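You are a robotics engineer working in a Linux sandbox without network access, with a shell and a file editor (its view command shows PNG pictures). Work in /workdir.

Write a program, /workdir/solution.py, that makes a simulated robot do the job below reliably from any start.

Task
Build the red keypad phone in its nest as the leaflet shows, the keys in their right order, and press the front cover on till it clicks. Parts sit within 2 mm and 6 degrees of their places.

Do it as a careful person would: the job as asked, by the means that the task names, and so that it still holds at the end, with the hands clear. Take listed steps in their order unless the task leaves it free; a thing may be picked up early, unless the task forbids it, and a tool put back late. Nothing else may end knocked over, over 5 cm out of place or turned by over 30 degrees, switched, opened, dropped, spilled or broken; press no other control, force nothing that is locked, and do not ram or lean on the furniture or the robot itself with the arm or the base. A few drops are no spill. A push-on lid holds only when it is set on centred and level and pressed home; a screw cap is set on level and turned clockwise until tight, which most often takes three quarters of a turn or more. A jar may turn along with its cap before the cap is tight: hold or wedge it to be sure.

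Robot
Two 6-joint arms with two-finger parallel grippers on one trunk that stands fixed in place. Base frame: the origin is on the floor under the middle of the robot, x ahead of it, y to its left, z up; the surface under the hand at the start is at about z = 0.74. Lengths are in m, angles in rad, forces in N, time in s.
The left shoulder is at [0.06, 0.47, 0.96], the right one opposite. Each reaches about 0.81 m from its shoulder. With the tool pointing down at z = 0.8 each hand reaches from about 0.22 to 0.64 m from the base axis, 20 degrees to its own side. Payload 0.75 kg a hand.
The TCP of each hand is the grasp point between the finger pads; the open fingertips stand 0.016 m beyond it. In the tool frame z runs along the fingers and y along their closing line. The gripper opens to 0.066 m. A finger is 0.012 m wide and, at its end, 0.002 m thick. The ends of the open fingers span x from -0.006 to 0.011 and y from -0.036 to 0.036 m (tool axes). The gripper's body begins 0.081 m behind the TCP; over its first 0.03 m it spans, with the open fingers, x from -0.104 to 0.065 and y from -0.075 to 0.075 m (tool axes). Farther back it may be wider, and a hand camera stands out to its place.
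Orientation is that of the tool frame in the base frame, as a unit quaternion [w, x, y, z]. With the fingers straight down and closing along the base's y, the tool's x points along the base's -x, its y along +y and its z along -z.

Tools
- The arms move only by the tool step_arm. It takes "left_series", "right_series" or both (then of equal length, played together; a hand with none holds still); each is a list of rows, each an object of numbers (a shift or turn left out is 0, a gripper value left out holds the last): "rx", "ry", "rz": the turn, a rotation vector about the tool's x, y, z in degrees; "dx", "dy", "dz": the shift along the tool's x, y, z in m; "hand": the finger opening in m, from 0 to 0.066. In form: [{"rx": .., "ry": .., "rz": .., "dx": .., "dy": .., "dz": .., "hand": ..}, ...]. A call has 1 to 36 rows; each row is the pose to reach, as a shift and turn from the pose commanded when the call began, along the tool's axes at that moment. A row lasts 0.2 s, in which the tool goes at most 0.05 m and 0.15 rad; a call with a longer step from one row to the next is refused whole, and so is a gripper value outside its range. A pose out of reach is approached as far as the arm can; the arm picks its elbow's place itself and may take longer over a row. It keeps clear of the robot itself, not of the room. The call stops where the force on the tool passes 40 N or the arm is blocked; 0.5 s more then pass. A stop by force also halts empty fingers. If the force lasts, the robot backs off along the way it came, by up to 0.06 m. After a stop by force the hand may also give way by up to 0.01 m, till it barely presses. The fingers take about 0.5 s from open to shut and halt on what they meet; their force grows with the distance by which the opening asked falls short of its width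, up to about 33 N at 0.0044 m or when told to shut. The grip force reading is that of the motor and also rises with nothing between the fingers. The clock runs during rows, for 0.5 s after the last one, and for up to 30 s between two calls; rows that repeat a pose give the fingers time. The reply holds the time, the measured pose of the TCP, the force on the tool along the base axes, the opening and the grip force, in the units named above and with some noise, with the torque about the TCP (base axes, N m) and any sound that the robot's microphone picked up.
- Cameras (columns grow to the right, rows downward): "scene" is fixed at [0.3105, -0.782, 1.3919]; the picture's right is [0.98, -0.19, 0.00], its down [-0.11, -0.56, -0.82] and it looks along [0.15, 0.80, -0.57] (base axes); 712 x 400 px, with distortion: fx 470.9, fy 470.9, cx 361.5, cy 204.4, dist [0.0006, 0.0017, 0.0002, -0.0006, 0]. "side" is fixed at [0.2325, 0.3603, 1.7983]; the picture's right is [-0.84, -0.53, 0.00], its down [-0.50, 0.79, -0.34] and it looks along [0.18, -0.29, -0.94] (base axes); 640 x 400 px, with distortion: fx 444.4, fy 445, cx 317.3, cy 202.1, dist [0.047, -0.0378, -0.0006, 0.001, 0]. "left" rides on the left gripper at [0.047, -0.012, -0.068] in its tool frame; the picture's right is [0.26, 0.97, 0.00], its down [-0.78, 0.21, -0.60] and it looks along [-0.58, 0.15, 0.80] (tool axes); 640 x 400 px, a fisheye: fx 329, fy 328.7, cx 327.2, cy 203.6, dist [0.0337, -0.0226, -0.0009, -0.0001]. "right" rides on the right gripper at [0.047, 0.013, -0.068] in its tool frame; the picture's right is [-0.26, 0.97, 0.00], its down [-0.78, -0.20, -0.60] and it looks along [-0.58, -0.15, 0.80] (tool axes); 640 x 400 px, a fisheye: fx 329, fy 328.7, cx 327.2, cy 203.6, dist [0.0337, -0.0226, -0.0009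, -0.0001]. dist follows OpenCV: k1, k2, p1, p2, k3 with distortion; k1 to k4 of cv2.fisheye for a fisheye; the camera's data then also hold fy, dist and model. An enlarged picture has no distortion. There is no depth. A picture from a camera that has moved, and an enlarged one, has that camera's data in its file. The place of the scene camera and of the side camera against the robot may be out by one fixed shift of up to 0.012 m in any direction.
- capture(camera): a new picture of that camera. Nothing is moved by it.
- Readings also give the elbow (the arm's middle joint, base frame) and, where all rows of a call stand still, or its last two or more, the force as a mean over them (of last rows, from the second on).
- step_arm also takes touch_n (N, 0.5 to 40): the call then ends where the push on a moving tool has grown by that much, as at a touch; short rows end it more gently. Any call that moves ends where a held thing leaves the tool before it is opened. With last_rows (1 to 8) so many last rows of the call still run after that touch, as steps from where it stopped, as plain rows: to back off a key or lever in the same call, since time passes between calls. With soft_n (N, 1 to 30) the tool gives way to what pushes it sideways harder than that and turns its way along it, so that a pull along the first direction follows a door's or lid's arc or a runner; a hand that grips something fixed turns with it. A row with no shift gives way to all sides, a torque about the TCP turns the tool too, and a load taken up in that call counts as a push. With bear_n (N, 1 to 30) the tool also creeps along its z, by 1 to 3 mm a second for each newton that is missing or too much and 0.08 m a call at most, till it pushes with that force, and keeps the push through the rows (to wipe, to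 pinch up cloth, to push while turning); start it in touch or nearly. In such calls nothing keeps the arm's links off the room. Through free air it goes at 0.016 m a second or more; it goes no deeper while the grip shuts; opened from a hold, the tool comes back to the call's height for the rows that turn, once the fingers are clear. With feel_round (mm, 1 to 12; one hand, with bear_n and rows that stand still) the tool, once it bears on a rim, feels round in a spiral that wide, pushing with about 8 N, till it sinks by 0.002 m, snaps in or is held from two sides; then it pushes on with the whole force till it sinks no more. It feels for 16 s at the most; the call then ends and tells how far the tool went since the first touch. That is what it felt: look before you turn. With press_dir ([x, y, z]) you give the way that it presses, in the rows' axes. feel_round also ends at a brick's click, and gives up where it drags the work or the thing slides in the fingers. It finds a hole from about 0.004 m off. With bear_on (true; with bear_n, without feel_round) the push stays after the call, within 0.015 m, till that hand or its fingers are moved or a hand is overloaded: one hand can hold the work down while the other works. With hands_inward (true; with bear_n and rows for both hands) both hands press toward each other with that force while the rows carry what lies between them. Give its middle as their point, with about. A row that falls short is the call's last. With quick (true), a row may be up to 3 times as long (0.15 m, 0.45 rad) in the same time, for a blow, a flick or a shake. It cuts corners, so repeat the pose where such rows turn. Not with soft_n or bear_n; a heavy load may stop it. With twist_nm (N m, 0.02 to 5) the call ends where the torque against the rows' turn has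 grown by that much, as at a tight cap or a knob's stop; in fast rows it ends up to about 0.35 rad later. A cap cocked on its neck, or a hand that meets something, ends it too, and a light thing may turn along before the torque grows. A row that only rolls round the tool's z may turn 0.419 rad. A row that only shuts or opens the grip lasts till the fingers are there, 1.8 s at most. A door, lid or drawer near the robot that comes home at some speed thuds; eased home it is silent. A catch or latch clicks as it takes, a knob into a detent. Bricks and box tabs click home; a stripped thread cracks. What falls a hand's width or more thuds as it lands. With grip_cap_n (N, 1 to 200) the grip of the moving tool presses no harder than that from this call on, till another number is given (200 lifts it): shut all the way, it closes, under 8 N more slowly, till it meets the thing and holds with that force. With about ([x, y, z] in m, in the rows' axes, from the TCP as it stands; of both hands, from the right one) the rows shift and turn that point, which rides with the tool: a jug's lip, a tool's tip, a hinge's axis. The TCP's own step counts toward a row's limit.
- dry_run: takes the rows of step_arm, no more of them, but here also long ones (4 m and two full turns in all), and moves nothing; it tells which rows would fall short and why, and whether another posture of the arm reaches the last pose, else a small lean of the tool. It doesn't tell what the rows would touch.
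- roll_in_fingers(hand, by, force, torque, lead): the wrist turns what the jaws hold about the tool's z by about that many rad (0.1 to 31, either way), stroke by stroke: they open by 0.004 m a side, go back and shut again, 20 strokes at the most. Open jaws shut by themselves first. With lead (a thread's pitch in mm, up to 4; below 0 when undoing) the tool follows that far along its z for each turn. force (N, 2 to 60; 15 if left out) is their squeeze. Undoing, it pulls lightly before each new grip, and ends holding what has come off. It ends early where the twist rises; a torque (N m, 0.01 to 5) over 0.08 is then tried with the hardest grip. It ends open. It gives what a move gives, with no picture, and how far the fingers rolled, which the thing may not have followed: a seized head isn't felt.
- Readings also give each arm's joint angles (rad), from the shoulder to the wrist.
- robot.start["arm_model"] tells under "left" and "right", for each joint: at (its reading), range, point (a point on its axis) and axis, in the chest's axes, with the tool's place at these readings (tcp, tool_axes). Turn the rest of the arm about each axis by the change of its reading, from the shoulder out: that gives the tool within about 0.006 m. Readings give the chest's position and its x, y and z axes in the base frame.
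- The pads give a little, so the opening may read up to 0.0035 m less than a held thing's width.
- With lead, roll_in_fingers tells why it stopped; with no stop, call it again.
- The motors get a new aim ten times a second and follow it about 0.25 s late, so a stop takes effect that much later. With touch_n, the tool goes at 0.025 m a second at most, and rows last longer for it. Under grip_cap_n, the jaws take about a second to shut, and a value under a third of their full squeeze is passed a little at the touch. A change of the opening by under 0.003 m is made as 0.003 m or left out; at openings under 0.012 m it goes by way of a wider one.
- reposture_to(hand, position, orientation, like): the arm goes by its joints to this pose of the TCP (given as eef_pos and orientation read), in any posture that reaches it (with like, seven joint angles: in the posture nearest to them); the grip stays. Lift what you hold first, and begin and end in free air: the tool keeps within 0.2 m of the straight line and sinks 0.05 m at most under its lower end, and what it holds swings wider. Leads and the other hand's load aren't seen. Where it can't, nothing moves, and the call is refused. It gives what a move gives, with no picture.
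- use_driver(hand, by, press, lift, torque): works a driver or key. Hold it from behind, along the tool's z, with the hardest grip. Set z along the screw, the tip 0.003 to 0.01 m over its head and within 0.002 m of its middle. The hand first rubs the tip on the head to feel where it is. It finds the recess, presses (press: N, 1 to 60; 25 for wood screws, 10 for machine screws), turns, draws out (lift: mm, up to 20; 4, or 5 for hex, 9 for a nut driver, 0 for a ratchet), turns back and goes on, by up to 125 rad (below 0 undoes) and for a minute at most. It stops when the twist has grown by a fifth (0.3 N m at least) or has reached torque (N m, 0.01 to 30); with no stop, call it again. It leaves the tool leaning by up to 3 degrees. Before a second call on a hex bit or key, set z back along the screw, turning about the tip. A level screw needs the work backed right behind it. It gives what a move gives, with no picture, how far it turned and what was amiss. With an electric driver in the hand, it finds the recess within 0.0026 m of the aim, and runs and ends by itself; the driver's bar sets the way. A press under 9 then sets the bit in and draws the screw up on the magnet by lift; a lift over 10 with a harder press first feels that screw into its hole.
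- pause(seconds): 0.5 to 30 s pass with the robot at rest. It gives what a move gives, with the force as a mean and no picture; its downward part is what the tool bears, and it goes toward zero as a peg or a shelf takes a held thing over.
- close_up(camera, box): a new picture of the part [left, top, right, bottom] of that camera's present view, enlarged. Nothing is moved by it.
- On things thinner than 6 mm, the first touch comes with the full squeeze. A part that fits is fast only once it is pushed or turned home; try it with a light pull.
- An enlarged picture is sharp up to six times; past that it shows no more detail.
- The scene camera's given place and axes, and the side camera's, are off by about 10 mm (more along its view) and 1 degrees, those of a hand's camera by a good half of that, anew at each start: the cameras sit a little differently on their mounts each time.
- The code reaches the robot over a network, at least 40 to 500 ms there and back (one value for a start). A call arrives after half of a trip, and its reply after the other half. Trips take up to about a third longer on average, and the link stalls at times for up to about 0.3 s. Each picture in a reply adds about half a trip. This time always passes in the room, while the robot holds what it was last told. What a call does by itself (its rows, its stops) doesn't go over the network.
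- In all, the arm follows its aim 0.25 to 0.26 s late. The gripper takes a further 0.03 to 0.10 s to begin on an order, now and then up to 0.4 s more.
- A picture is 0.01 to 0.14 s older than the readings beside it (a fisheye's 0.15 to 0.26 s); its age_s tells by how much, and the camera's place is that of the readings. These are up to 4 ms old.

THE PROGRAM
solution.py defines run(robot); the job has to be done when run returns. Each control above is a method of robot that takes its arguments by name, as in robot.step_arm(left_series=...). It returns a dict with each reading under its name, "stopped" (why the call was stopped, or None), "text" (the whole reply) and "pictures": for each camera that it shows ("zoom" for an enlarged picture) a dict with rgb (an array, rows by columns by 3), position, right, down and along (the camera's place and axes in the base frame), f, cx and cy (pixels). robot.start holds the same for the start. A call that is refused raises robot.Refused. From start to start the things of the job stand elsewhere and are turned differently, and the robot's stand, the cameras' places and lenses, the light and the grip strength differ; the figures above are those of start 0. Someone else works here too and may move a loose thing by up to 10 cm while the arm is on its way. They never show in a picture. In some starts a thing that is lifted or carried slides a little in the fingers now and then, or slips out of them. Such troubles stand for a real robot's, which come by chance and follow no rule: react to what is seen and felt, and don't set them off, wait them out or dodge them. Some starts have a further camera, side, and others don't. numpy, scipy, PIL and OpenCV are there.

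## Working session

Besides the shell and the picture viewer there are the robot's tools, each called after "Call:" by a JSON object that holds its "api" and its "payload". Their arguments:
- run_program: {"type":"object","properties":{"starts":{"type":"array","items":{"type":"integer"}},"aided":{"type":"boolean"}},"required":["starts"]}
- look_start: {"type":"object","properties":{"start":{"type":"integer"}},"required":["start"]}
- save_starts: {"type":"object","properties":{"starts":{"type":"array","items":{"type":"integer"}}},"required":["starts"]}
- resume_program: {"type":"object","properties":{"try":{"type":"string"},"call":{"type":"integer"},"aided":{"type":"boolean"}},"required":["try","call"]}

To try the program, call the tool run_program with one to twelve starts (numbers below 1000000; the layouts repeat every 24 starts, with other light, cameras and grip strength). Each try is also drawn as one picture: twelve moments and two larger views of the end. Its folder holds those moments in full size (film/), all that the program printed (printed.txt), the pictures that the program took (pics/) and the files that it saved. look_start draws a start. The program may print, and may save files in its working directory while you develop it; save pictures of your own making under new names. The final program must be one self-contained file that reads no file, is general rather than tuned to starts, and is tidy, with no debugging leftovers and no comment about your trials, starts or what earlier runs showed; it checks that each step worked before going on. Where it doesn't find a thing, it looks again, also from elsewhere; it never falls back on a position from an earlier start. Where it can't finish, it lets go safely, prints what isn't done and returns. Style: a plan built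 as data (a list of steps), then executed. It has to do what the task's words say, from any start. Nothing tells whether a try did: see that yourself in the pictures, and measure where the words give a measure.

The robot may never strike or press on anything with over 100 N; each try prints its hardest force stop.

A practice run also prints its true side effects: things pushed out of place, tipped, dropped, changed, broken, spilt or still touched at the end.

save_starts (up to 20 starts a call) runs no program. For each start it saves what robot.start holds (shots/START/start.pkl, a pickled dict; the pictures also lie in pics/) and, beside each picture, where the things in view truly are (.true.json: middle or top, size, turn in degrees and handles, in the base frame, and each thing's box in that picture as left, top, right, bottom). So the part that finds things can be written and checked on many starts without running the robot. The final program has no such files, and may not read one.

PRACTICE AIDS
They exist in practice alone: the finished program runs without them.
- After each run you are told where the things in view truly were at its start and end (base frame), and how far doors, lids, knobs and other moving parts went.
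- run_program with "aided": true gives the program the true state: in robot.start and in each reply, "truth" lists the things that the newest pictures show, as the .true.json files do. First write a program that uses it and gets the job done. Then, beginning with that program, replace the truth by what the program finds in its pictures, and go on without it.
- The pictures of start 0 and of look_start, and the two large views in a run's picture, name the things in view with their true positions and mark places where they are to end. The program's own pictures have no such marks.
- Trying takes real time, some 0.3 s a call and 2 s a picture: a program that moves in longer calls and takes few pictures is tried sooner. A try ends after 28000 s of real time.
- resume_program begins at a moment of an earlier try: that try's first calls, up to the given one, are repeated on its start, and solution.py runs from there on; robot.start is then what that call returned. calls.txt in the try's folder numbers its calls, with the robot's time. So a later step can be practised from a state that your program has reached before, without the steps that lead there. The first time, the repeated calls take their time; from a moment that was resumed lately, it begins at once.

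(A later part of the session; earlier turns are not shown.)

```bash
cd /workdir && cat src/7_job.py
```

```text
# ---------------------------------------------------------------- the plan

@dataclass
class Seat:
    """Put a part on its support, at this place in the support's frame, between guides this tall.

    It is let go only when it is this near, along its own x and y. All in mm.
    """
    part: str
    support: str
    at: tuple
    guide: float
    near: tuple = (0.5, 0.5)


@dataclass
class Press:
    """Press a seated part home at these points (mm, in its frame)."""
    part: str
    points: tuple


ROW_NEAR = (0.55, 0.3)
PLAN = [
    Seat("back shell", "nest", (0, 0, NEST_TOP + 1.45), 3.0, (1.1, 1.0)),
    Seat("motor", "back shell", (14.5, 34, SHELL_FLOOR), 2.7),
    Seat("speaker", "back shell", (-10.5, 34, SHELL_FLOOR), 2.7),
    Seat("battery", "back shell", (0, -18, SHELL_FLOOR), 2.7, (0.6, 0.6)),
    Seat("board", "back shell", (0, 0, BOARD_SEAT), 4.9, (0.7, 0.6)),
    Seat("earpiece", "board", (0, 52.4, BOARD_TOP), 2.0, (0.45, 0.45)),
    Seat("display", "board", (0, 27, BOARD_TOP), 2.0),
    Seat("key frame", "board", (0, -27, BOARD_TOP), 3.7, (0.6, 0.6)),
    Seat("call row", "key frame", (0, 25, 0), 2.4, ROW_NEAR),
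    Seat("row 123", "key frame", (0, 14, 0), 2.4, ROW_NEAR),
    Seat("row 456", "key frame", (0, 3, 0), 2.4, ROW_NEAR),
    Seat("row 789", "key frame", (0, -8, 0), 2.4, ROW_NEAR),
    Seat("row *0#", "key frame", (0, -19, 0), 2.4, ROW_NEAR),
    Seat("front cover", "back shell", (0, 0, SHELL_RIM + 0.9), 1.7, (0.7, 0.6)),
    Press("front cover", ((0, 9.5), (0, 49), (0, -57)))]
SEATS = {step.part: step for step in PLAN if isinstance(step, Seat)}


def place_in_nest(name):
    return np.zeros(3) if name == "nest" else place_in_nest(SEATS[name].support) + SEATS[name].at


@functools.cache
def phone_of(*names):
    """The nest with these parts in their seats, as one shape."""
    return assembled([(NEST, np.zeros(3))] + [(SHAPES[name], place_in_nest(name)) for name in names])


# ---------------------------------------------------------------- the workplace

TABLE_HEIGHT = 0.74
OVERVIEWS = ((0.45, 0.1, 25), (0.45, 0.1, 55), (0.48, 0.22, 25), (0.42, 0.02, 35))
NEST_VIEWS = (((0, 0, 1), 2.2), ((-0.7, 0, 1), -0.8), ((0, 0.7, 1), 0.7), ((-0.5, 0.5, 1), -2.4),
              ((-0.6, -0.3, 1), 0.8), ((0.3, 0.5, 1), 2.4), ((-0.9, 0.2, 1), 2.6))
WORK_AREA = (np.array([0.24, -0.44]), np.array([0.76, 0.55]))
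SURVEY_SLANTS = ((0, 0, 1), (-0.4, 0.3, 1), (-0.3, -0.4, 1))
PHONE_DOUBT = spread(1.5 * MM, 0.5 * DEG)
SEATED_DOUBT = spread(0.7 * MM, 2 * DEG)
SUPPORT_DOUBT = spread(np.array([0.7, 0.7, 0.3]) * MM, np.array([0.3, 0.3, 0.8]) * DEG)


def side_for(point):
    return "left" if point[1] > -0.02 else "right"


def corner_gap(shape, first, second):
    """How far the corners of a shape in one pose are from those in another, sideways and upward."""
    gaps = carry(second, shape.corners) - carry(first, shape.corners)
    return np.array([np.linalg.norm(gaps[:, :2], axis=1).max(), np.abs(gaps[:, 2]).max()])


def overlapping(first, second):
    """Whether of two (shape, pose) pairs one has its middle within the other's outline."""
    return any((np.abs((inverse(place) @ other)[:2, 3]) < shape.size[:2] / 2).all()
               for (shape, place), (_, other) in ((first, second), (second, first)))


class Workplace:
    """The arms, the table, the nest and the parts, as far as they have been measured."""

    def __init__(self, robot):
        self.table = Table(TABLE_HEIGHT)
        self.arms = {side: Arm(robot, side, self.table) for side in ("right", "left")}
        self.calibration = Calibration(list(self.arms.values()))
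        self.nest = self.active = None
        self.seated, self.pressed, self.loose, self.overviews = [], [], {}, []
        self.blamed = {name: [] for name in SEATS}
        self.surveys = 0

    def use(self, side):
        """The arm on this side, with the other one out of its way."""
        if self.active != side:
            self.arms["left" if side == "right" else "right"].park()
            self.active = side
        return self.arms[side]

    @property
    def phone(self):
        return phone_of(*self.seated)

    def seat_of(self, name):
        return self.nest @ pose(None, place_in_nest(name) * MM)

    def is_in_seat(self, name, seen, lenience=1.0):
        shape = SHAPES[name]
        tolerance = np.array([2 * MM, np.clip(0.62 * SEATS[name].guide, 1.25, 2) * MM + 0.008 * shape.radius])
        return (corner_gap(shape, self.seat_of(name), seen.pose) < lenience * tolerance).all()

    def note_seated(self, name):
        self.seated.append(name)
        self.remember(name, [])

    def unseat(self, name):
        self.seated.remove(name)
        self.remember(name, [Estimate(self.seat_of(name), SEATED_DOUBT)])

    def shift_in(self, picture, name, place):
        """The frame that moves the known phone, and above all a part's support, onto that in a picture.

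        The part itself is at this place, where it hides some of the phone.
        """
        view, support = copy.copy(picture), SEATS[name].support
        view.hiding = [(SHAPES[name], place), *picture.hiding]
        seen = fit(view, self.phone, Estimate(self.nest, PHONE_DOUBT), camera_doubt=NO_DOUBT)
        shift = seen.pose @ inverse(self.nest) if seen.score > 0.4 else np.eye(4)
        if support not in self.seated:
            return shift
        number = self.seated.index(support)
        view.hiding += [(SHAPES[later], shift @ self.seat_of(later)) for later in self.seated[number + 1:]]
        seen = fit(view, SHAPES[support], Estimate(shift @ self.seat_of(support), SUPPORT_DOUBT),
                   [(phone_of(*self.seated[:number]), shift @ self.nest)], NO_DOUBT)
        return seen.pose @ inverse(self.seat_of(support)) if seen.score > 0.45 else shift

    def review(self, pictures, newest):
        """Take back the uncovered parts that two pictures no longer show in their seats."""
        things = [(SHAPES[name], self.seat_of(name)) for name in self.seated] + [newest]
        for number, name in enumerate(list(self.seated)):
            if not any(overlapping(things[number], later) for later in things[number + 1:]):
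                guess = Estimate(self.seat_of(name), SEATED_DOUBT)
                behind = [(phone_of(*(other for other in self.seated if other != name)), self.nest), newest]
                sightings = [fit(picture, SHAPES[name], guess, behind) for picture in pictures]
                sure = max(conviction(picture, name, seen) for picture, seen in zip(pictures, sightings))
                if sure <= 0 or not self.is_in_seat(name, fused(*sightings), 1.25):
                    self.unseat(name)

    def loose_things(self, but=None):
        return [(SHAPES[name], places[0].pose) for name, places in self.loose.items() if places and name != but]

    def remember(self, name, places):
        self.loose[name] = places
        self.table.furnish(self.loose_things())

    def sight_nest(self, arm, picture, known):
        guesses = [Estimate(self.calibration.nest, spread(0.004, 2 * DEG))] if known else []
        for attempt in range(2):
            seen = max((recognise(picture, {"nest": NEST}, guess)[1] for guess in guesses),
                       key=lambda estimate: estimate.score, default=None)
            if seen and seen.score > 0.5 and (seen.pose[:3, 1] @ self.calibration.nest[:3, 1] > 0.9
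                                              or not self.calibration.has_nest):
                if not self.calibration.has_nest:
                    self.calibration.guess_nest(seen.pose, TABLE_HEIGHT)
                self.calibration.add(arm, picture, seen, of_nest=True)
                return True
            guesses = search(picture, NEST, "top", TABLE_HEIGHT)
        return False

    def calibrate(self, side):
        arm, sign = self.use(side), 1 if side == "left" else -1
        fingers_seen = nest_seen = False
        for number, (x, y, lean) in enumerate(OVERVIEWS):
            if number >= 2 and fingers_seen and nest_seen:
                break
            arm.go(joints_at(side, tool_pose([x, y * sign, TABLE_HEIGHT + 0.24], np.pi, lean * DEG)), WIDE_OPEN)
            fingers_seen = fingers_seen or self.calibration.add_fingers(arm)
            picture = arm.photo()
            nest_seen |= self.sight_nest(arm, picture, nest_seen)
            self.overviews.append(picture)
        if not (fingers_seen and nest_seen):
            raise Trouble("the %s camera does not find the nest and its own fingers" % side)
        self.table.redraw(self.overviews)
        self.table.find_leaflet(self.calibration.nest)
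        sights = 0
        for (x, y, z), spin in NEST_VIEWS:
            picture = arm.look(self.calibration.nest[:3, 3], 0.19, 0.1, (x, y * sign, z), spin * sign)
            sights += self.sight_nest(arm, picture, True)
        if sights < 4:
            raise Trouble("the %s arm could not be calibrated" % side)
        self.nest = self.calibration.nest
        self.table.height = self.nest[2, 3]

    def survey(self):
        """Picture all of the work area that is not known to be bare, and find the loose parts in it."""
        table, pictures = self.table, []
        slant = SURVEY_SLANTS[self.surveys % len(SURVEY_SLANTS)]
        spots = np.mgrid[tuple(slice(low, high, 0.008) for low, high in zip(*WORK_AREA))].reshape(2, -1).T
        spots = np.column_stack([spots, np.full(len(spots), table.height)])
        spots = spots[table.terrain(~widened(table.nest | (table.leaflet > 0), 0.012)).at(spots)]
        if self.surveys:
            table.bare[:] = False
        while len(spots := spots[~table.terrain(table.bare).at(spots)]):
            first = spots[np.argmax(spots[:, 1] * (1 if self.active == "left" or not pictures else -1))]
            near = np.linalg.norm(spots - first, axis=1) < 0.11
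            aim = spots[near].mean(axis=0)
            pictures.append(self.use(side_for(aim)).look(aim, 0.22, 0.125, slant))
            shown = table.terrain(~widened(~table.note(pictures[-1]), 0.02)).at(spots)
            spots = spots[~shown & (np.linalg.norm(spots - first, axis=1) > 0.03)]
        if not self.surveys:
            table.redraw(self.overviews + pictures)
            table.find_leaflet(self.nest)
        self.surveys += 1
        self.loose = find_parts(pictures, [name for name in SEATS if name not in self.seated], {}, table)
        table.furnish(self.loose_things())

    def inspect(self, name, guess):
        """Look closely from two sides at what lies near a guess. True if it is the named part."""
        centre, radius = middle_of(name, guess), SHAPES[name].radius
        if on_nest := self.table.terrain(self.table.nest).at(centre):
            centre, radius = (centre + carry(self.nest, UP * 0.02)) / 2, max(radius, 0.05)
        arm = self.use(side_for(centre))
        inward = unit((SHOULDER[arm.side] - centre) * (1, 1, 0))
        pictures = [arm.look(centre, 0.135 + 0.5 * radius, radius + 0.025,
                             UP + 0.15 * inward + aside * np.cross(UP, inward)) for aside in (-0.45, 0.45)]
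        for picture in pictures:
            if on_nest:
                picture.move(inverse(self.shift_in(picture, name, guess.pose)))
            self.table.note(picture)
        sure, member, seen = study(pictures, name, guess.loosened(1.5 * MM, 3 * DEG), self.table.height,
                                   [(self.phone, self.nest)])
        if sure <= 0 or not rests_near(member, seen, self.table.height):
            return False
        if face_up(seen.pose) != "top":
            member = name
        if member not in self.seated:
            self.remember(member, [squared_up(member, seen, self.seat_of(member))])
            if on_nest:
                self.review(pictures, (SHAPES[member], seen.pose))
        return member == name

    def look_round(self, name, centre):
        """Where a part may be that has gone from a place."""
        arm = self.use(side_for(centre))
        pictures = [arm.look(centre + (x, y, 0), 0.22, 0.125) for x, y in ((-0.05, -0.05), (-0.05, 0.05), (0.04, 0))]
        for picture in pictures:
            self.table.note(picture)
        known = {other: places[0] for other, places in self.loose.items() if places and other != name}
        return find_parts(pictures, [name], known, self.table, with_nest=True).get(name, [])

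    def locate(self, name):
        """A part's estimate, from a close look; it is searched for, farther and farther afield, if need be."""
        last = [middle_of(name, seen) for seen in self.loose.get(name, [])[:1]]
        searches = [functools.partial(self.look_round, name, centre) for centre in last] + [None] * len(SURVEY_SLANTS)
        guesses = self.loose.get(name, [])
        while not any(self.inspect(name, guess) for guess in guesses[:3]):
            self.remember(name, [])
            if not searches:
                raise Trouble("the %s is not to be found" % name)
            nearby = searches.pop(0)
            if not nearby:
                self.survey()
            guesses = nearby() if nearby else self.loose.get(name, [])
        return self.loose[name][0]


# ---------------------------------------------------------------- handling the parts

GRIP_FORCE = 14
HOLD_DOUBT = (1.0 * MM, 3 * DEG)
MOVES_PER_PART = 10
LOOKS = 4


class Handling:
    """Brings one part from wherever it lies into its seat."""

    def __init__(self, place, step):
        self.place, self.step, self.name, self.shape = place, step, step.part, SHAPES[step.part]
        self.arm = self.held = self.width = None
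        self.lifted = False

    def photo(self, guess, least_radius=0.0):
        return self.arm.photo(middle_of(self.name, guess), max(self.shape.radius + 0.01, least_radius))

    def sight(self, picture, guesses, shift=np.eye(4), camera_doubt=CAMERA_DOUBT):
        """The part near one of these guesses in a picture, which shows the phone moved by the shift."""
        first, behind = guesses[0], [(self.place.phone, shift @ self.place.nest)]
        sightings = [fit(picture, self.shape, guess, behind, camera_doubt, start=guess.loosened(1 * MM, 0))
                     for guess in guesses]
        for wider in (True, False):
            sure, seen = max(((max(conviction(picture, self.name, seen), self.lifted * (seen.score - 0.55) / 2), seen)
                              for seen in sightings), key=lambda pair: pair[0])
            if sure < 0.35 and wider:
                others = search(picture, self.shape, face_up(first.pose), carry(first.pose, self.shape.corners)[:, 2].min(),
                                lambda points: np.linalg.norm((points - middle_of(self.name, first))[:, :2], axis=1) < 0.02)
                sightings += [recognise(picture, {self.name: self.shape}, guess, behind)[1]
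                              for guess in [first.loosened(4 * MM, 12 * DEG)] + others]
        if sure <= 0:
            raise Lost("the %s is not where it should be" % self.name)
        return squared_up(self.name, seen, first.pose)

    def is_holding(self):
        return self.arm.opening > max(self.width - 3 * MM, 0.5 * self.width)

    def measure_hold(self, picture, holds, shift=np.eye(4)):
        """Find how the part sits in the fingers, given how it may."""
        tool = self.arm.tool
        if not self.is_holding():
            raise Lost("the %s is not in the fingers" % self.name)
        guesses = [held.moved(tool).loosened(*HOLD_DOUBT) for held in holds]
        self.held = self.sight(picture, guesses, shift, NO_DOUBT).moved(inverse(tool))
        self.arm.load = carry(self.held.pose, self.shape.corners)

    def sight_phone(self):
        """The phone's shift in a picture from here; the hold is measured anew if that shows it has changed."""
        before, held = self.held, self.held.moved(self.arm.tool)
        picture = self.photo(held, 0.05)
        shift = self.place.shift_in(picture, self.name, held.pose)
        unchanged = fit(picture, self.shape, Estimate(held.pose, NO_DOUBT), [(self.place.phone, shift @ self.place.nest)],
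                        NO_DOUBT)
        if unchanged.score < 0.8 * before.score or not self.is_holding():
            self.measure_hold(picture, [before], shift)
            if self.held.score < unchanged.score + 0.08:
                self.held = before
        return shift

    def pick(self, move, seen):
        arm = self.arm = self.place.use(move.arm.side)
        grasp = move.grasp
        tool = seen.pose @ grasp.hold
        away = unit(UP - tool[:3, 1] * tool[2, 1])
        hover = arm.solve(shifted(tool, away * HOVER))
        arm.go(arm.solve(shifted(tool, UP * HOVER)) if hover is None else hover, WIDE_OPEN)
        seen = self.sight(self.photo(seen), [seen.loosened(0.6 * MM, 0.4 * DEG)])
        self.place.loose[self.name] = [seen]
        if corner_gap(self.shape, tool @ inverse(grasp.hold), seen.pose).max() > 5 * MM:
            raise Lost("the %s has moved" % self.name)
        tool, table = seen.pose @ grasp.hold, self.place.table.height_under(self.shape, seen.pose)
        arm.slide(shifted(tool, away * 0.01), move.opening)
        tips = finger_points(move.opening, (0,))
        lowest = 0.0 if grasp.ledge else carry(tool, tips)[:, 2].min() - table
        if lowest < 0.9 * MM:
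            short = arm.land(shifted(tool, -UP * lowest), tips, min(1.0 * MM, (move.opening - grasp.width) / 4))
        else:
            arm.settle(shifted(tool, away * 0.008), tips, np.array([1.3, 1.3, 2.8]) * MM)
            arm.slide(shifted(tool, away * 0.5 * MM))
            short = -arm.settle(tool, tips, np.array([1.0, 1.0, 0.65]) * MM)[2]
        if short > 2.8 * MM:
            raise Trouble("the fingers do not get down beside the %s" % self.name)
        arm.grip(0.0, grip_cap_n=GRIP_FORCE)
        self.width, self.held = arm.opening + 0.8 * MM, seen.moved(inverse(arm.tool))
        self.held.pose[1, 3] += carry(inverse(tool) @ arm.tool, TIP)[1]
        if not -3.5 * MM - 0.2 * grasp.room < self.width - grasp.width < 3 * MM + grasp.room:
            raise Trouble("the fingers have missed the %s" % self.name)
        self.lifted = True
        arm.slide(shifted(arm.tool, UP * HOVER))
        squared = [] if grasp.square is None else [Estimate(inverse(grasp.square), spread(2 * MM, 6 * DEG))]
        self.measure_hold(self.photo(self.held.moved(arm.tool)), [self.held, *squared])

    def let_go(self):
        """Open the fingers a little and draw them away upward."""
        arm = self.arm
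        if self.held is not None:
            self.place.loose[self.name] = [self.held.moved(arm.tool).loosened(*HOLD_DOUBT)]
            self.held, self.lifted, arm.load = None, False, np.zeros((0, 3))
            arm.grip(max(arm.opening, self.width) + RELEASE)
        arm.swing(TIP, 8 * MM)
        arm.slide(shifted(arm.tool, UP * HOVER))

    def grasp(self):
        return Grasp(inverse(self.held.pose), self.width)

    def carry_over(self, target):
        """Bring the held part to hover over a target."""
        joints = self.arm.solve(shifted(target @ inverse(self.held.pose), UP * HOVER))
        if joints is None:
            raise Trouble("the %s cannot be put down as it is held" % self.name)
        self.arm.go(joints)

    def put_on_table(self, planner, target):
        self.carry_over(target)
        goal = shifted(target @ inverse(self.held.pose), UP * max(-planner.finger_room(self.grasp(), target), 0))
        self.arm.land(goal, self.arm.load, 4 * MM)
        self.arm.relax()
        self.let_go()

    def put_in_seat(self, planner, target):
        """Hold the part just over its guides, and let it slip in once pictures and readings agree that it is true."""
        arm, goal = self.arm, None
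        tolerance = np.append(np.array(self.step.near) * MM, 0.9 * MM + 0.004 * self.shape.radius)
        self.carry_over(target)
        arm.slide(shifted(planner.release_over(self.grasp(), target) @ inverse(self.held.pose), UP * 6 * MM))
        for look in range(LOOKS):
            before, shift = goal, self.sight_phone()
            goal = shift @ planner.release_over(self.grasp(), target) @ inverse(self.held.pose)
            if not look:
                arm.slide(shifted(goal, UP * 1.5 * MM))
                arm.settle(goal, arm.load, 1.6 * tolerance, yaw_of(target))
                continue
            arm.settle(goal, arm.load, tolerance, yaw_of(target), steady=True)
            if (np.abs((carry(goal, arm.load) - carry(before, arm.load)) @ target[:3, :3]) < 1.2 * tolerance).all():
                break
        self.let_go()

    def recover(self, planner):
        """Free the hand after a trouble; what it has lifted is set down on the table."""
        arm = self.arm
        for _ in range(3 * self.lifted):
            with contextlib.suppress(Trouble):
                arm.grip(0.0)
                if self.is_holding():
                    return self.put_on_table(planner, planner.anywhere(arm, self.grasp()))
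                place = arm.tool @ self.held.pose
                fallen = resting(self.shape, place[:3, :3], np.append(place[:2, 3], self.place.table.height))
                self.held.pose = inverse(arm.tool) @ fallen
            if not (self.lifted and self.is_holding()):
                break
        return self.let_go()

    def move(self, seen):
        """Make one move with the part from where it was seen: into its seat, or to a better place on the table."""
        blamed = self.place.blamed[self.name]
        if len(blamed) >= MOVES_PER_PART:
            raise Trouble("the %s could not be seated" % self.name)
        planner = Planner(self.place, self.step)
        move = planner.best_move(seen.pose, blamed)
        try:
            self.pick(move, seen)
            put = planner.move_as_held(self.arm, self.grasp(), move.to_seat)
            (self.put_in_seat if put.to_seat else self.put_on_table)(planner, put.target)
            blamed.append((move.grasp.hold, 0.7))
        except Trouble as trouble:
            blamed.append((move.grasp.hold, 0.0 if isinstance(trouble, Lost) and not self.lifted else 4.0))
            self.recover(planner)

    def advance(self):
        """Look where the part is, and unless that is its seat or another has left its own, move it."""
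        place = self.place
        seated, seen = len(place.seated), place.locate(self.name)
        if place.is_in_seat(self.name, seen):
            place.note_seated(self.name)
        elif len(place.seated) == seated:
            self.move(seen)
```

```bash
cd /workdir && cat src/4_arm.py
```

```text
# ---------------------------------------------------------------- free space

FLOOR_PLAN = (np.array([0.1, -0.75]), np.array([1.0, 0.75]))
PLAN_CELL = 1 * MM
RACK_HEIGHT = 0.011
LEAFLET_SLOPE = 2.6
PLATFORM_CELLS = 75
PLATFORM_HEIGHT = 0.1


class Terrain:
    """Heights over a grid that lies in the x-y plane of a frame."""

    def __init__(self, frame, low, cell, heights):
        self.to_local, self.low, self.cell, self.heights = inverse(frame), low, cell, heights

    def cells(self, points):
        local = carry(self.to_local, points)
        index = np.clip((local[..., :2] - self.low) / self.cell, 0, np.array(self.heights.shape) - 1).astype(int)
        return (index[..., 0], index[..., 1]), local[..., 2]

    def at(self, points):
        return self.heights[self.cells(points)[0]]

    def gaps(self, points):
        index, heights = self.cells(points)
        return heights - self.heights[index]

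    def add_box(self, shape, place):
        grid = np.meshgrid(*(np.linspace(-0.5, 0.5, 2 + int(size / self.cell * 1.5)) * size for size in shape.size))
        index, heights = self.cells(carry(place, np.reshape(grid, (3, -1)).T + shape.middle))
        np.maximum.at(self.heights, index, heights)


def relief_of(shape, place):
    """The heights of a shape that lies level, in fine detail."""
    cell, low = 0.2 * MM, np.array([-0.056, -0.091])
    heights = np.full(np.round(-2 * low / cell).astype(int), -1, np.float32)
    layers = [slab.rings(level) for slab in shape.slabs
              for level in ([slab.top] if slab.top_outline is None else np.linspace(slab.bottom, slab.top, 5))]
    for rings in sorted(layers, key=lambda rings: rings[0][0, 2]):
        cv2.fillPoly(heights, [np.int32(np.round(((ring[:, :2] - low) / cell - 0.5) * 16)[:, ::-1]) for ring in rings],
                     float(rings[0][0, 2]), cv2.LINE_8, 4)
    return Terrain(place, low, cell, heights)


def widened(mask, width):
    return cv2.dilate(np.uint8(mask), np.ones((2 * round(width / PLAN_CELL) + 1,) * 2, np.uint8)) > 0


class Table:
    """Where the pictures have shown bare mat, and what stands in the hands' way."""

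    def __init__(self, height):
        self.height = height
        size = tuple(np.round((FLOOR_PLAN[1] - FLOOR_PLAN[0]) / PLAN_CELL).astype(int))
        self.bare, self.seen, self.nest = (np.zeros(size, bool) for _ in range(3))
        self.leaflet = np.zeros(size, np.float32)
        self.clutter = self.terrain(np.full(size, 0.03, np.float32))

    def terrain(self, heights):
        return Terrain(pose(None, UP * self.height), FLOOR_PLAN[0], PLAN_CELL, heights)

    def height_under(self, shape, place):
        """The table's height as a part that touches it shows it best, else as the nest does."""
        lowest = carry(place, shape.corners)[:, 2].min()
        return lowest if lowest < self.height + 2.5 * MM else self.height

    def footprint(self, shape, place):
        mask = np.zeros(self.bare.shape, np.uint8)
        cells = np.int32((carry(place, shape.corners)[:, :2] - FLOOR_PLAN[0]) / PLAN_CELL)
        return cv2.fillConvexPoly(mask, cv2.convexHull(cells[:, ::-1].copy()), 1) > 0

    def note(self, picture, steepest=50 * DEG):
        """Add a picture and return the cells that it shows.

        Mat once seen stays bare, unless a thing shows up well away from all known things.
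        """
        rows, columns = np.ogrid[:picture.size[1], :picture.size[0]]
        right, down = (columns - picture.centre[0]) / picture.focal, (rows - picture.centre[1]) / picture.focal
        slopes = -picture.camera[2, :3]
        steep = slopes[0] * right + slopes[1] * down + slopes[2] > np.cos(steepest) * np.sqrt(right ** 2 + down ** 2 + 1)
        marks = np.uint8((1 + (hues_in(picture) == MAT)) * (steep & ~hidden_in(picture)))
        seen = inverse(picture.camera) @ pose(None, [*(FLOOR_PLAN[0] + PLAN_CELL / 2), self.height])
        lens = np.array([[picture.focal, 0, picture.centre[0]], [0, picture.focal, picture.centre[1]], [0, 0, 1]])
        marks = cv2.warpPerspective(marks, lens @ (seen[:3, [1, 0, 3]] * (PLAN_CELL, PLAN_CELL, 1)),
                                    self.bare.shape[::-1], flags=cv2.INTER_NEAREST | cv2.WARP_INVERSE_MAP)
        covered = marks == 1
        new = cv2.erode(np.uint8(covered & ~widened(~self.bare, 0.016)), np.ones((3, 3), np.uint8))
        self.bare = (self.bare | (marks == 2)) & ~(covered & widened(new, 0.018))
        self.seen |= marks > 0
        return marks > 0

    def redraw(self, pictures):
        """Forget what was known and go by these pictures."""
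        self.bare[:] = self.seen[:] = False
        for picture in pictures:
            self.note(picture.arm.posed(picture))

    def find_leaflet(self, nest):
        """Whatever covers a wide area beyond the nest's middle is taken to rise steeply from its near edge."""
        self.nest = self.footprint(NEST, nest)
        covered = np.uint8(~self.bare & self.seen & ~widened(self.nest, 0.02))[::4, ::4].copy()
        covered[:int((nest[0, 3] - FLOOR_PLAN[0][0]) / PLAN_CELL / 4)] = 0
        wide = cv2.morphologyEx(covered, cv2.MORPH_OPEN, np.ones((13, 41), np.uint8))
        behind = np.cumsum(np.maximum.accumulate(cv2.dilate(wide, np.ones((3, 9), np.uint8)), axis=0), axis=0)
        self.leaflet = cv2.resize(np.float32(behind * 4 * PLAN_CELL * LEAFLET_SLOPE), self.bare.shape[::-1],
                                  interpolation=cv2.INTER_NEAREST)
        self.furnish([])

    def ground(self, things):
        """The heights of everything but the nest, given the (shape, pose) pairs of the loose parts."""
        racks = cv2.GaussianBlur(np.float32(~self.bare & ~widened(self.nest, 0.006)), (0, 0), 1.0)
        ground = self.terrain(np.maximum(np.clip(racks * 1.4 - 0.2, 0, 1) * np.float32(RACK_HEIGHT), self.leaflet))
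        ground.heights[:PLATFORM_CELLS] = PLATFORM_HEIGHT
        for shape, place in things:
            ground.add_box(shape, place)
        return ground

    def furnish(self, things):
        """Set the heights that moves through free air keep away from."""
        heights = np.maximum(self.ground(things).heights, (self.nest | ~self.seen) * np.float32(0.024))
        self.clutter = self.terrain(cv2.dilate(heights, np.ones((17, 17), np.uint8)))

    def may_hold(self, shape, taken, with_nest):
        """A test for the points at which a shape's middle may lie, apart from these (shape, pose) pairs."""
        free = (self.leaflet == 0) & self.seen & (with_nest | ~widened(self.nest, 0.004))
        free[:PLATFORM_CELLS + 20] = False
        mask = widened(~self.bare & free, max(0.012, 0.8 * shape.radius)) & widened(free, 0.008)
        for other in taken:
            mask &= ~self.footprint(*other)
        return self.terrain(mask).at

    def open_spots(self, radius, near, things):
        """Points near another, each with bare mat this far round it."""
        free = self.bare & (self.ground(things).heights < 0.5 * MM) & ~self.nest
        room = cv2.distanceTransform(np.uint8(free), cv2.DIST_L2, 3)[::10, ::10] * PLAN_CELL
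        spots = FLOOR_PLAN[0] + 10 * PLAN_CELL * np.argwhere(room > min(radius, 0.9 * room.max()))
        chosen = []
        for spot in spots[np.argsort(np.linalg.norm(spots - near, axis=1))]:
            if len(chosen) < 3 and all(np.linalg.norm(spot - other) > 0.05 for other in chosen):
                chosen.append(spot)
        return [np.append(spot, self.height) for spot in chosen]


def box_points(x, y, z):
    """Points on the edges of a box."""
    grid = np.array(list(itertools.product(range(4), repeat=3)))
    grid = grid[np.isin(grid, (0, 3)).sum(axis=1) >= 2]
    low, high = np.array([x, y, z]).T
    return low + (high - low) * grid / 3


@functools.lru_cache(64)
def finger_points(opening, backs=(0, 2, 5, 10, 18, 30), margin=0.0):
    """Points round the fingers, in rings so many mm behind their tips."""
    rings = [np.column_stack([finger_section(max(back - UNSEEN_TIP, UNSEEN_TIP), side, opening, margin) * MM,
                              np.full(4, TIP[2] - back * MM)]) for back in backs for side in (1, -1)]
    return np.vstack([ring + (np.roll(ring, -1, 0) - ring) * share for ring in rings for share in (0, 0.25, 0.5, 0.75)])


def finger_corners(*backs):
    return finger_points(WIDE_OPEN, backs).reshape(-1, 16, 3)[:, :4].reshape(-1, 3)


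WIDE_OPEN = 0.066
PALM = np.vstack([box_points((-0.104, 0.03), (-0.035, 0.035), (-0.15, -0.081)),
                  box_points((-0.03, 0.03), (-0.075, 0.075), (-0.11, -0.081)),
                  box_points((0.035, 0.068), (-0.035, 0.035), (-0.11, -0.064)),
                  box_points((-0.03, 0.03), (-0.04, 0.04), (-0.22, -0.15)), finger_corners(70)])
OPEN_HAND = np.vstack([PALM, finger_corners(0, 30, 50), [TIP]])


# ---------------------------------------------------------------- the arms

CAMERA_MOUNT = {
    side: pose(turn(turn_vector(np.array([[0.256 * sign, 0.967, 0.0],
                                          [-0.776, 0.204 * sign, -0.597],
                                          [-0.578, 0.152 * sign, 0.802]]).T)),
               [0.047, -0.0125 * sign, -0.068])
    for side, sign in (("left", 1), ("right", -1))}
NEAREST_CAMERA_X = 0.2
JOINT_SIGNS = {"left": np.array([-1.0, 1, 1, -1, 1, -1]), "right": np.ones(6)}
JOINT_EFFORT = np.array([2.0, 2.0, 1.5, 0.7, 1.0, 0.5])

# A joint sticks while its command is within a band about the point where it just bears its
# load, and creeps toward that point meanwhile.
STICK = np.array([0.16, 0.5, 0.53, 0.16, 0.25, 0.18]) * DEG
STICK_PER_METRE = np.array([0.0, 1.4, 0.0, 0.0, 0.0, 0.0]) * DEG
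SAG = np.array([0.0, 0.0, 0.33, 0.0, 0.09, 0.0]) * DEG
SAG_PER_METRE = np.array([0.0, 2.9, 0.0, 0.0, 0.0, 0.0]) * DEG
CREEP_GAIN = np.array([2.0, 6.0, 2.5, 1.0, 1.0, 1.0])
STIFFNESS = np.array([100.0, 265.0, 227.0, 30.0, 80.0, 30.0])
LANDING_DRIFT = 0.7 * MM


class Arm:
    """One arm with its camera: its calibration, its commands and its last reading."""

    def __init__(self, robot, side, table):
        self.robot, self.side, self.table = robot, side, table
        self.lens = robot.start["pictures"][side]
        self.offsets = np.zeros(6)
        self.mount = CAMERA_MOUNT[side]
        self.load = np.zeros((0, 3))
        self.clicks = 0
        self.take(robot.start)
        self.lose_aim()

    def take(self, reply):
        self.reply = reply
        read = pose(from_quaternion(reply[self.side + "_orientation"]), reply[self.side + "_eef_pos"])
        self.read_joints = joints_at(self.side, read)
        self.opening = reply[self.side + "_opening"]

    def lose_aim(self):
        """Guess the command from the reading, till the next absolute move sets it."""
        self.aim = self.aim_for(self.joints)
        self.aim_known = False

    @property
    def joints(self):
        return self.read_joints + self.offsets

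    @property
    def tool(self):
        return tool_at(self.side, self.joints)

    def solve(self, tool, slack=0.0):
        """The joints for a tool pose, or None where it is out of reach."""
        joints = joints_at(self.side, tool)
        return joints if in_range(joints, slack) and in_range(joints - self.offsets) else None

    def aim_for(self, joints, urge=0.0):
        """The command at which the arm rests with these true joint angles, pulling this far toward a side."""
        tool, _, points = chain(self.side, joints)
        lever = np.linalg.norm(((points[3] + tool[:3, 3]) / 2 - points[0])[:2])
        stick = 0.95 * (STICK + STICK_PER_METRE * lever)
        return joints - self.offsets - SAG - SAG_PER_METRE * lever + np.clip(urge, -stick, stick)

    def play(self, aims, opening=None, **options):
        """Run commands, one a row."""
        for first in range(0, len(aims), 30):
            batch = aims[first:first + 30]
            start = tool_at(self.side, self.aim)
            rows = []
            for aim in batch:
                step = difference(start, tool_at(self.side, aim)) / [1, 1, 1, DEG, DEG, DEG]
                rows.append(dict(zip(("dx", "dy", "dz", "rx", "ry", "rz"), step.round(6).tolist())))
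                if opening is not None:
                    rows[-1]["hand"] = float(np.clip(opening, 0, WIDE_OPEN))
            try:
                self.take(self.robot.step_arm(**{self.side + "_series": rows}, **options))
            except self.robot.Refused as refusal:
                raise Stopped("the %s arm refused a move: %s" % (self.side, refusal)) from refusal
            self.aim = batch[-1]
            self.clicks += any(sound in str(self.reply.get("heard")) for sound in ("click", "snap"))
            if self.reply["stopped"] or any("out of reach" in key for key in self.reply):
                self.lose_aim()
                raise Stopped("the %s arm stopped: %s" % (self.side, self.reply["stopped"] or "out of reach"))

    def rows_to(self, aims, pace=1.0, last=None):
        """The way through these commands, cut into rows that the robot accepts."""
        rows, last = [], self.aim if last is None else last
        for aim in aims:
            count = 1
            while True:
                part = [last + (aim - last) * (i + 1) / count for i in range(count)]
                tools = [tool_at(self.side, joints) for joints in [last] + part]
                steps = np.array([difference(a, b) for a, b in zip(tools, tools[1:])])
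                size = max(np.linalg.norm(steps[:, :3], axis=1).max() / 0.04,
                           np.linalg.norm(steps[:, 3:], axis=1).max() / 0.14,
                           np.abs(aim - last).max() / count / 0.18) / pace
                if size <= 1:
                    break
                count = max(count + 1, int(count * size))
            rows, last = rows + part, aim
        return rows

    def fix_aim(self):
        """Repeat the command as an absolute move, after which it is known exactly."""
        tool = tool_at(self.side, self.aim)
        like = np.insert(self.aim * JOINT_SIGNS[self.side], 2, 0.0)
        with contextlib.suppress(self.robot.Refused):
            self.take(self.robot.reposture_to(hand=self.side, position=tool[:3, 3].tolist(),
                                              orientation=to_quaternion(tool[:3, :3]), like=like.tolist()))
            self.aim_known = True

    def clearance(self, joints):
        """The least gap under the hand and its load."""
        return self.table.clutter.gaps(carry(tool_at(self.side, joints), np.vstack([OPEN_HAND, self.load]))).min()

    def raised(self, joints, height):
        """A posture with the tool higher by so much, drawn back as far as the reach demands."""
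        tool = tool_at(self.side, joints)
        inward = unit((SHOULDER[self.side] - tool[:3, 3]) * (1, 1, 0))
        for back in np.arange(0.2, 1.5, 0.3) * height:
            lifted = self.solve(shifted(tool, UP * height + inward * back))
            if lifted is not None:
                return lifted
        return joints - np.array([0, 2 * height, 0, 0, 0, 0])

    def route(self, goal):
        """Postures that lead to the goal with the most room that there is to be had."""
        start, best = self.joints, None
        enough = min(0.02, self.clearance(start), self.clearance(goal)) - 0.002
        for height in (0.0, 0.03, 0.06, 0.1, 0.16, 0.24):
            way = [self.raised(start, height), self.raised(goal, height), goal] if height else [goal]
            room = min(self.clearance(a + (b - a) * share) for a, b in zip([start] + way, way)
                       for share in np.linspace(0, 1, 3 + int(np.abs(b - a).max() / 0.06)))
            if room >= enough:
                return way
            if best is None or room > best[0]:
                best = room, way
        if best[0] < min(enough, 0) - 0.02:
            raise Trouble("no free way for the %s hand" % self.side)
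        return best[1]

    def go(self, goal, opening=None):
        """Move through free air to a posture."""
        way = self.route(goal)
        aims = [self.aim_for(joints, joints - before) for joints, before in zip(way, [self.joints] + way)]
        uncapped = {"grip_cap_n": 200} if opening else {}
        self.play(self.rows_to(aims, 0.6 if len(self.load) else 1.0), opening, **uncapped)
        if not self.aim_known:
            self.fix_aim()

    def follow(self, way, opening=None, pace=0.25):
        """Go through nearby postures, after taking up the slack of the joints that have to move."""
        present = self.joints
        urge = CREEP_GAIN * (way[-1] - present)
        taut = self.rows_to([self.aim_for(present, 0.8 * CREEP_GAIN * (way[0] - present))])
        self.play(taut + self.rows_to([self.aim_for(joints, urge) for joints in way], pace, taut[-1]), opening)

    def slide(self, goal, opening=None):
        """Move the tool in a straight line to a pose."""
        start = self.tool
        step = difference(start, goal)
        count = 1 + int(np.linalg.norm(step[:3]) / 0.01)
        self.follow([joints_at(self.side, start @ twist(step * (i + 1) / count)) for i in range(count)], opening)

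    def miss(self, goal, point):
        """How far a point that rides with the tool, and the tool's turn, are from the goal's."""
        tool = self.tool
        return np.concatenate([carry(goal, point) - carry(tool, point), turn_vector(goal[:3, :3] @ tool[:3, :3].T)])

    def settle(self, goal, points, tolerance, yaw=0.0, steady=False):
        """Correct the command till points that ride with the tool are near their goals; return what is still missing.

        The tolerance is given along two level axes, turned by the yaw, and upward. To be steady,
        the points must also be bound to stay within it for a moment as the arm creeps on.
        """
        joints, middle, tries = joints_at(self.side, goal), points.mean(axis=0), 45 if steady else 20
        weights = np.repeat([1, max(np.linalg.norm(points - middle, axis=1).max(), 0.02)], 3)
        ease = np.array([1, 0.5, 1, 0.7, 0.7, 1])
        slopes = weights[:, None] * jacobian(self.side, joints, carry(goal, middle)) * ease
        solver = ease[:, None] * np.linalg.solve(slopes.T @ slopes + 1e-5 * np.eye(6), slopes.T) * weights
        learnt, before = np.zeros(6), None
        for done in range(tries):
            now = (carry(goal, points) - carry(self.tool, points)) @ about_z(yaw) / tolerance
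            off, limit = np.abs(now).max(), 1 + 1.5 * (done / tries) ** 2
            ahead = np.inf if before is None else np.abs(now + 0.7 * (now - before)).max()
            if off < limit and (ahead < limit or not steady):
                break
            if steady and off < 1.4 * limit and (before is None or ahead < off - 0.05):
                before = now
                self.play([self.aim])
                continue
            step = solver @ (self.miss(goal, middle) * (1, 1, 1, 0.5, 0.5, 0.7))
            self.play(self.rows_to([self.aim_for(joints, CREEP_GAIN * step) + learnt]))
            learnt, before = np.clip(learnt + np.clip(0.5 * step, -0.1 * DEG, 0.1 * DEG), -DEG, DEG), None
        return self.miss(goal, middle)

    def swing(self, point, rise):
        """Raise or lower a point that rides with the tool by the shoulder alone; the other joints stick meanwhile."""
        joints = self.joints
        joints[1] += rise / jacobian(self.side, joints, carry(self.tool, point))[2, 1]
        self.follow([joints], pace=0.12)

    def land(self, goal, points, sideways):
        """Sink along the shoulder's arc to a goal where something will stop the tool; return how far above it that was."""
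        middle = points.mean(axis=0)
        arc = jacobian(self.side, joints_at(self.side, goal), carry(goal, middle))[:3, 1]
        inward = unit((SHOULDER[self.side] - goal[:3, 3]) * (1, 1, 0))
        above = shifted(goal, arc / arc[2] * 8 * MM + inward * LANDING_DRIFT)
        if abs(self.miss(above, middle)[2]) > 3 * MM:
            self.slide(above)
        self.settle(above, points, (sideways, sideways, max(sideways, 1.3 * MM)))
        for press in (3.5 * MM, 7 * MM):
            self.swing(middle, self.miss(goal, middle)[2] - press)
            if self.miss(goal, middle)[2] > -0.7 * MM:
                break
        return -self.miss(goal, middle)[2]

    def push(self, joints, point, force):
        """Push straight down with a point that rides with the tool, and that just touches in this posture."""
        urge = -force * jacobian(self.side, joints, carry(tool_at(self.side, joints), point))[2] / STIFFNESS
        aim = self.aim_for(joints, urge) + urge
        self.play(self.rows_to([aim], 0.15) + [aim])

    def relax(self):
        """Stop pressing, without moving."""
        self.play([self.aim_for(self.joints, np.array([0, -0.3 * DEG, 0, 0, 0, 0]))] * 2)

    def grip(self, opening, **options):
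        """Work the fingers while the arm's command stays as it is."""
        self.play([self.aim] * 2, opening, **options)

    def photo(self, point=None, radius=0.0):
        """An enlarged picture of a ball about a point, or of the whole view."""
        self.take(self.robot.pause(seconds=0.5))
        tool, (height, width) = self.tool, self.lens["rgb"].shape[:2]
        camera, box = tool @ self.mount, np.array([0.5 * width - 0.55 * height, 0, 0.5 * width + 0.55 * height, height])
        if point is not None:
            seen = carry(inverse(camera), point)
            aside = np.hypot(seen[0], seen[1]) + 1e-9
            centre = self.lens["f"] * np.arctan2(aside, seen[2]) * seen[:2] / aside + (self.lens["cx"], self.lens["cy"])
            half = np.clip(self.lens["f"] * np.arctan(radius / np.linalg.norm(seen)), 40, height / 2)
            centre = np.clip(centre, half, (width - half, height - half))
            box = np.concatenate([centre - half, centre + half])
        shot = self.robot.close_up(camera=self.side, box=[int(edge) for edge in box])["pictures"]["zoom"]
        picture = Picture(np.asarray(shot["rgb"], np.uint8), shot["f"], np.array([shot["cx"], shot["cy"]]), camera)
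        picture.arm, picture.read_joints, picture.opening = self, self.read_joints, self.opening
        return self.posed(picture)

    def posed(self, picture):
        """A picture of this arm's camera, placed by the calibration as it is now."""
        tool = tool_at(self.side, picture.read_joints + self.offsets)
        picture.camera, picture.hiding = tool @ self.mount, [(fingers_shape(picture.opening, 0, 65, 0.7), tool)]
        return picture

    def viewpoint(self, point, distance, toward=UP, spin=None):
        """A posture whose camera sees a point from about this direction, between the open fingers."""
        postures, present = [], self.joints
        gaze = unit(carry(inverse(self.mount), TIP + (0.005, 0, 0)))
        to_tool = pose(about_x(np.pi) @ turn(np.cross(gaze, UP))) @ inverse(self.mount)
        for slant, bearing in [(0, 0)] + list(itertools.product((13, 26, 39, 50), range(0, 360, 30))):
            aside = about_z(bearing * DEG) @ about_y(slant * DEG)
            off = np.arccos(np.clip(aside[:, 2] @ unit(toward), -1, 1))
            for roll, farther in itertools.product(np.arange(0, 360, 24) * DEG, (1.0, 1.3)):
                camera = pose(aside @ about_z(roll), point + aside[:, 2] * distance * farther)
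                joints = self.solve(camera @ to_tool, 0.08)
                if joints is not None and camera[0, 3] > NEAREST_CAMERA_X:
                    cost = 4 * off + 3 * (farther - 1) + 0.25 * JOINT_EFFORT @ np.abs(joints - present) + 0.3 * abs(joints[3])
                    postures.append((cost + (0 if spin is None else abs(joints[5] - spin)), len(postures), joints))
        for _, _, joints in sorted(postures):
            if self.clearance(joints) > 0.015:
                return joints
        raise Trouble("the %s camera cannot be brought to look there" % self.side)

    def look(self, point, distance, radius, toward=UP, spin=None):
        self.go(self.viewpoint(point, distance, toward, spin), WIDE_OPEN)
        return self.photo(point, radius)

    def park(self):
        outward = 0.25 if self.side == "left" else -0.25
        self.go(np.array([outward, -0.55, 2.25, 0.0, 1.3, np.clip(self.joints[5], -1.5, 1.5)]))


# ---------------------------------------------------------------- calibration

OFFSET_DOUBT = np.array([1.5, 0.7, 0.7, 4.0, 2.5, 2.0]) * DEG
MOUNT_DOUBT = np.array([7 * MM] * 3 + [1.2 * DEG] * 3)
NEST_DOUBT = np.array([0.1, 0.1, 0.01, 0.05 * DEG, 0.05 * DEG, 1.0])


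class Calibration:
    """The joints' offsets, the cameras' mounts and the nest's pose, from sights of the fingers and the nest."""

    def __init__(self, arms):
        self.arms, self.sights = arms, []
        self.numbers = np.zeros(12 * len(arms) + 6)
        self.doubt = np.concatenate([OFFSET_DOUBT, MOUNT_DOUBT] * len(arms) + [NEST_DOUBT])
        self.nest_guess, self.has_nest = np.eye(4), False

    def guess_nest(self, seen, height):
        self.nest_guess, self.has_nest = pose(about_z(yaw_of(seen)), [seen[0, 3], seen[1, 3], height]), True

    @property
    def nest(self):
        return self.nest_guess @ twist(self.numbers[-6:])

    def of_arm(self, arm, numbers):
        first = 12 * self.arms.index(arm)
        return numbers[first:first + 6], CAMERA_MOUNT[arm.side] @ twist(numbers[first + 6:first + 12])

    def misses(self, numbers):
        result = [numbers / self.doubt]
        for arm, joints, seen, weight in self.sights:
            offsets, mount = self.of_arm(arm, numbers)
            thing = np.eye(4) if joints is None else (
                inverse(tool_at(arm.side, joints + offsets)) @ self.nest_guess @ twist(numbers[-6:]))
            result.append(weight @ difference(seen, inverse(mount) @ thing))
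        return np.concatenate(result)

    def add(self, arm, picture, estimate, of_nest):
        seen = inverse(picture.camera) @ estimate.pose
        self.sights.append((arm, picture.read_joints if of_nest else None, seen,
                            np.linalg.cholesky(np.linalg.inv(estimate.covariance)).T))
        self.numbers = least_squares(self.misses, self.numbers, x_scale=self.doubt, loss="soft_l1", f_scale=2.5,
                                     max_nfev=12).x
        for each in self.arms:
            each.offsets, each.mount = self.of_arm(each, self.numbers)

    def add_fingers(self, arm):
        """Picture the fingers, half shut and open, to learn where the camera sits on the hand."""
        shifts = np.array(list(itertools.product((-0.016, -0.005, 0.005, 0.016), repeat=3)))
        for opening in (0.028, WIDE_OPEN):
            arm.grip(opening)
            picture, tool = arm.photo(carry(arm.tool, TIP / 2), 0.05), arm.tool
            fingers, roots = fingers_shape(arm.opening, 0, 32), fingers_shape(arm.opening, 28, 65, 1.0)

            def fit_from(start, doubt, finest):
                picture.hiding = [(roots, start)]
                return fit(picture, fingers, Estimate(start, spread(0.01, 1.5 * DEG if finest > 1 else 0.1)), (),
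                           spread(0.1 * MM, 0.3 * DEG), finest, Estimate(start, spread(doubt, 0)))

            best = max((fit_from(tool @ pose(None, shift), 0.006, 5) for shift in shifts), key=lambda e: e.score)
            best = fit_from(fit_from(best.pose, 2 * MM, 1).pose, 0.5 * MM, 1)
            if best.score < 0.55:
                return False
            self.add(arm, picture, best, of_nest=False)
            shifts = shifts[:1] * 0
        return True
```

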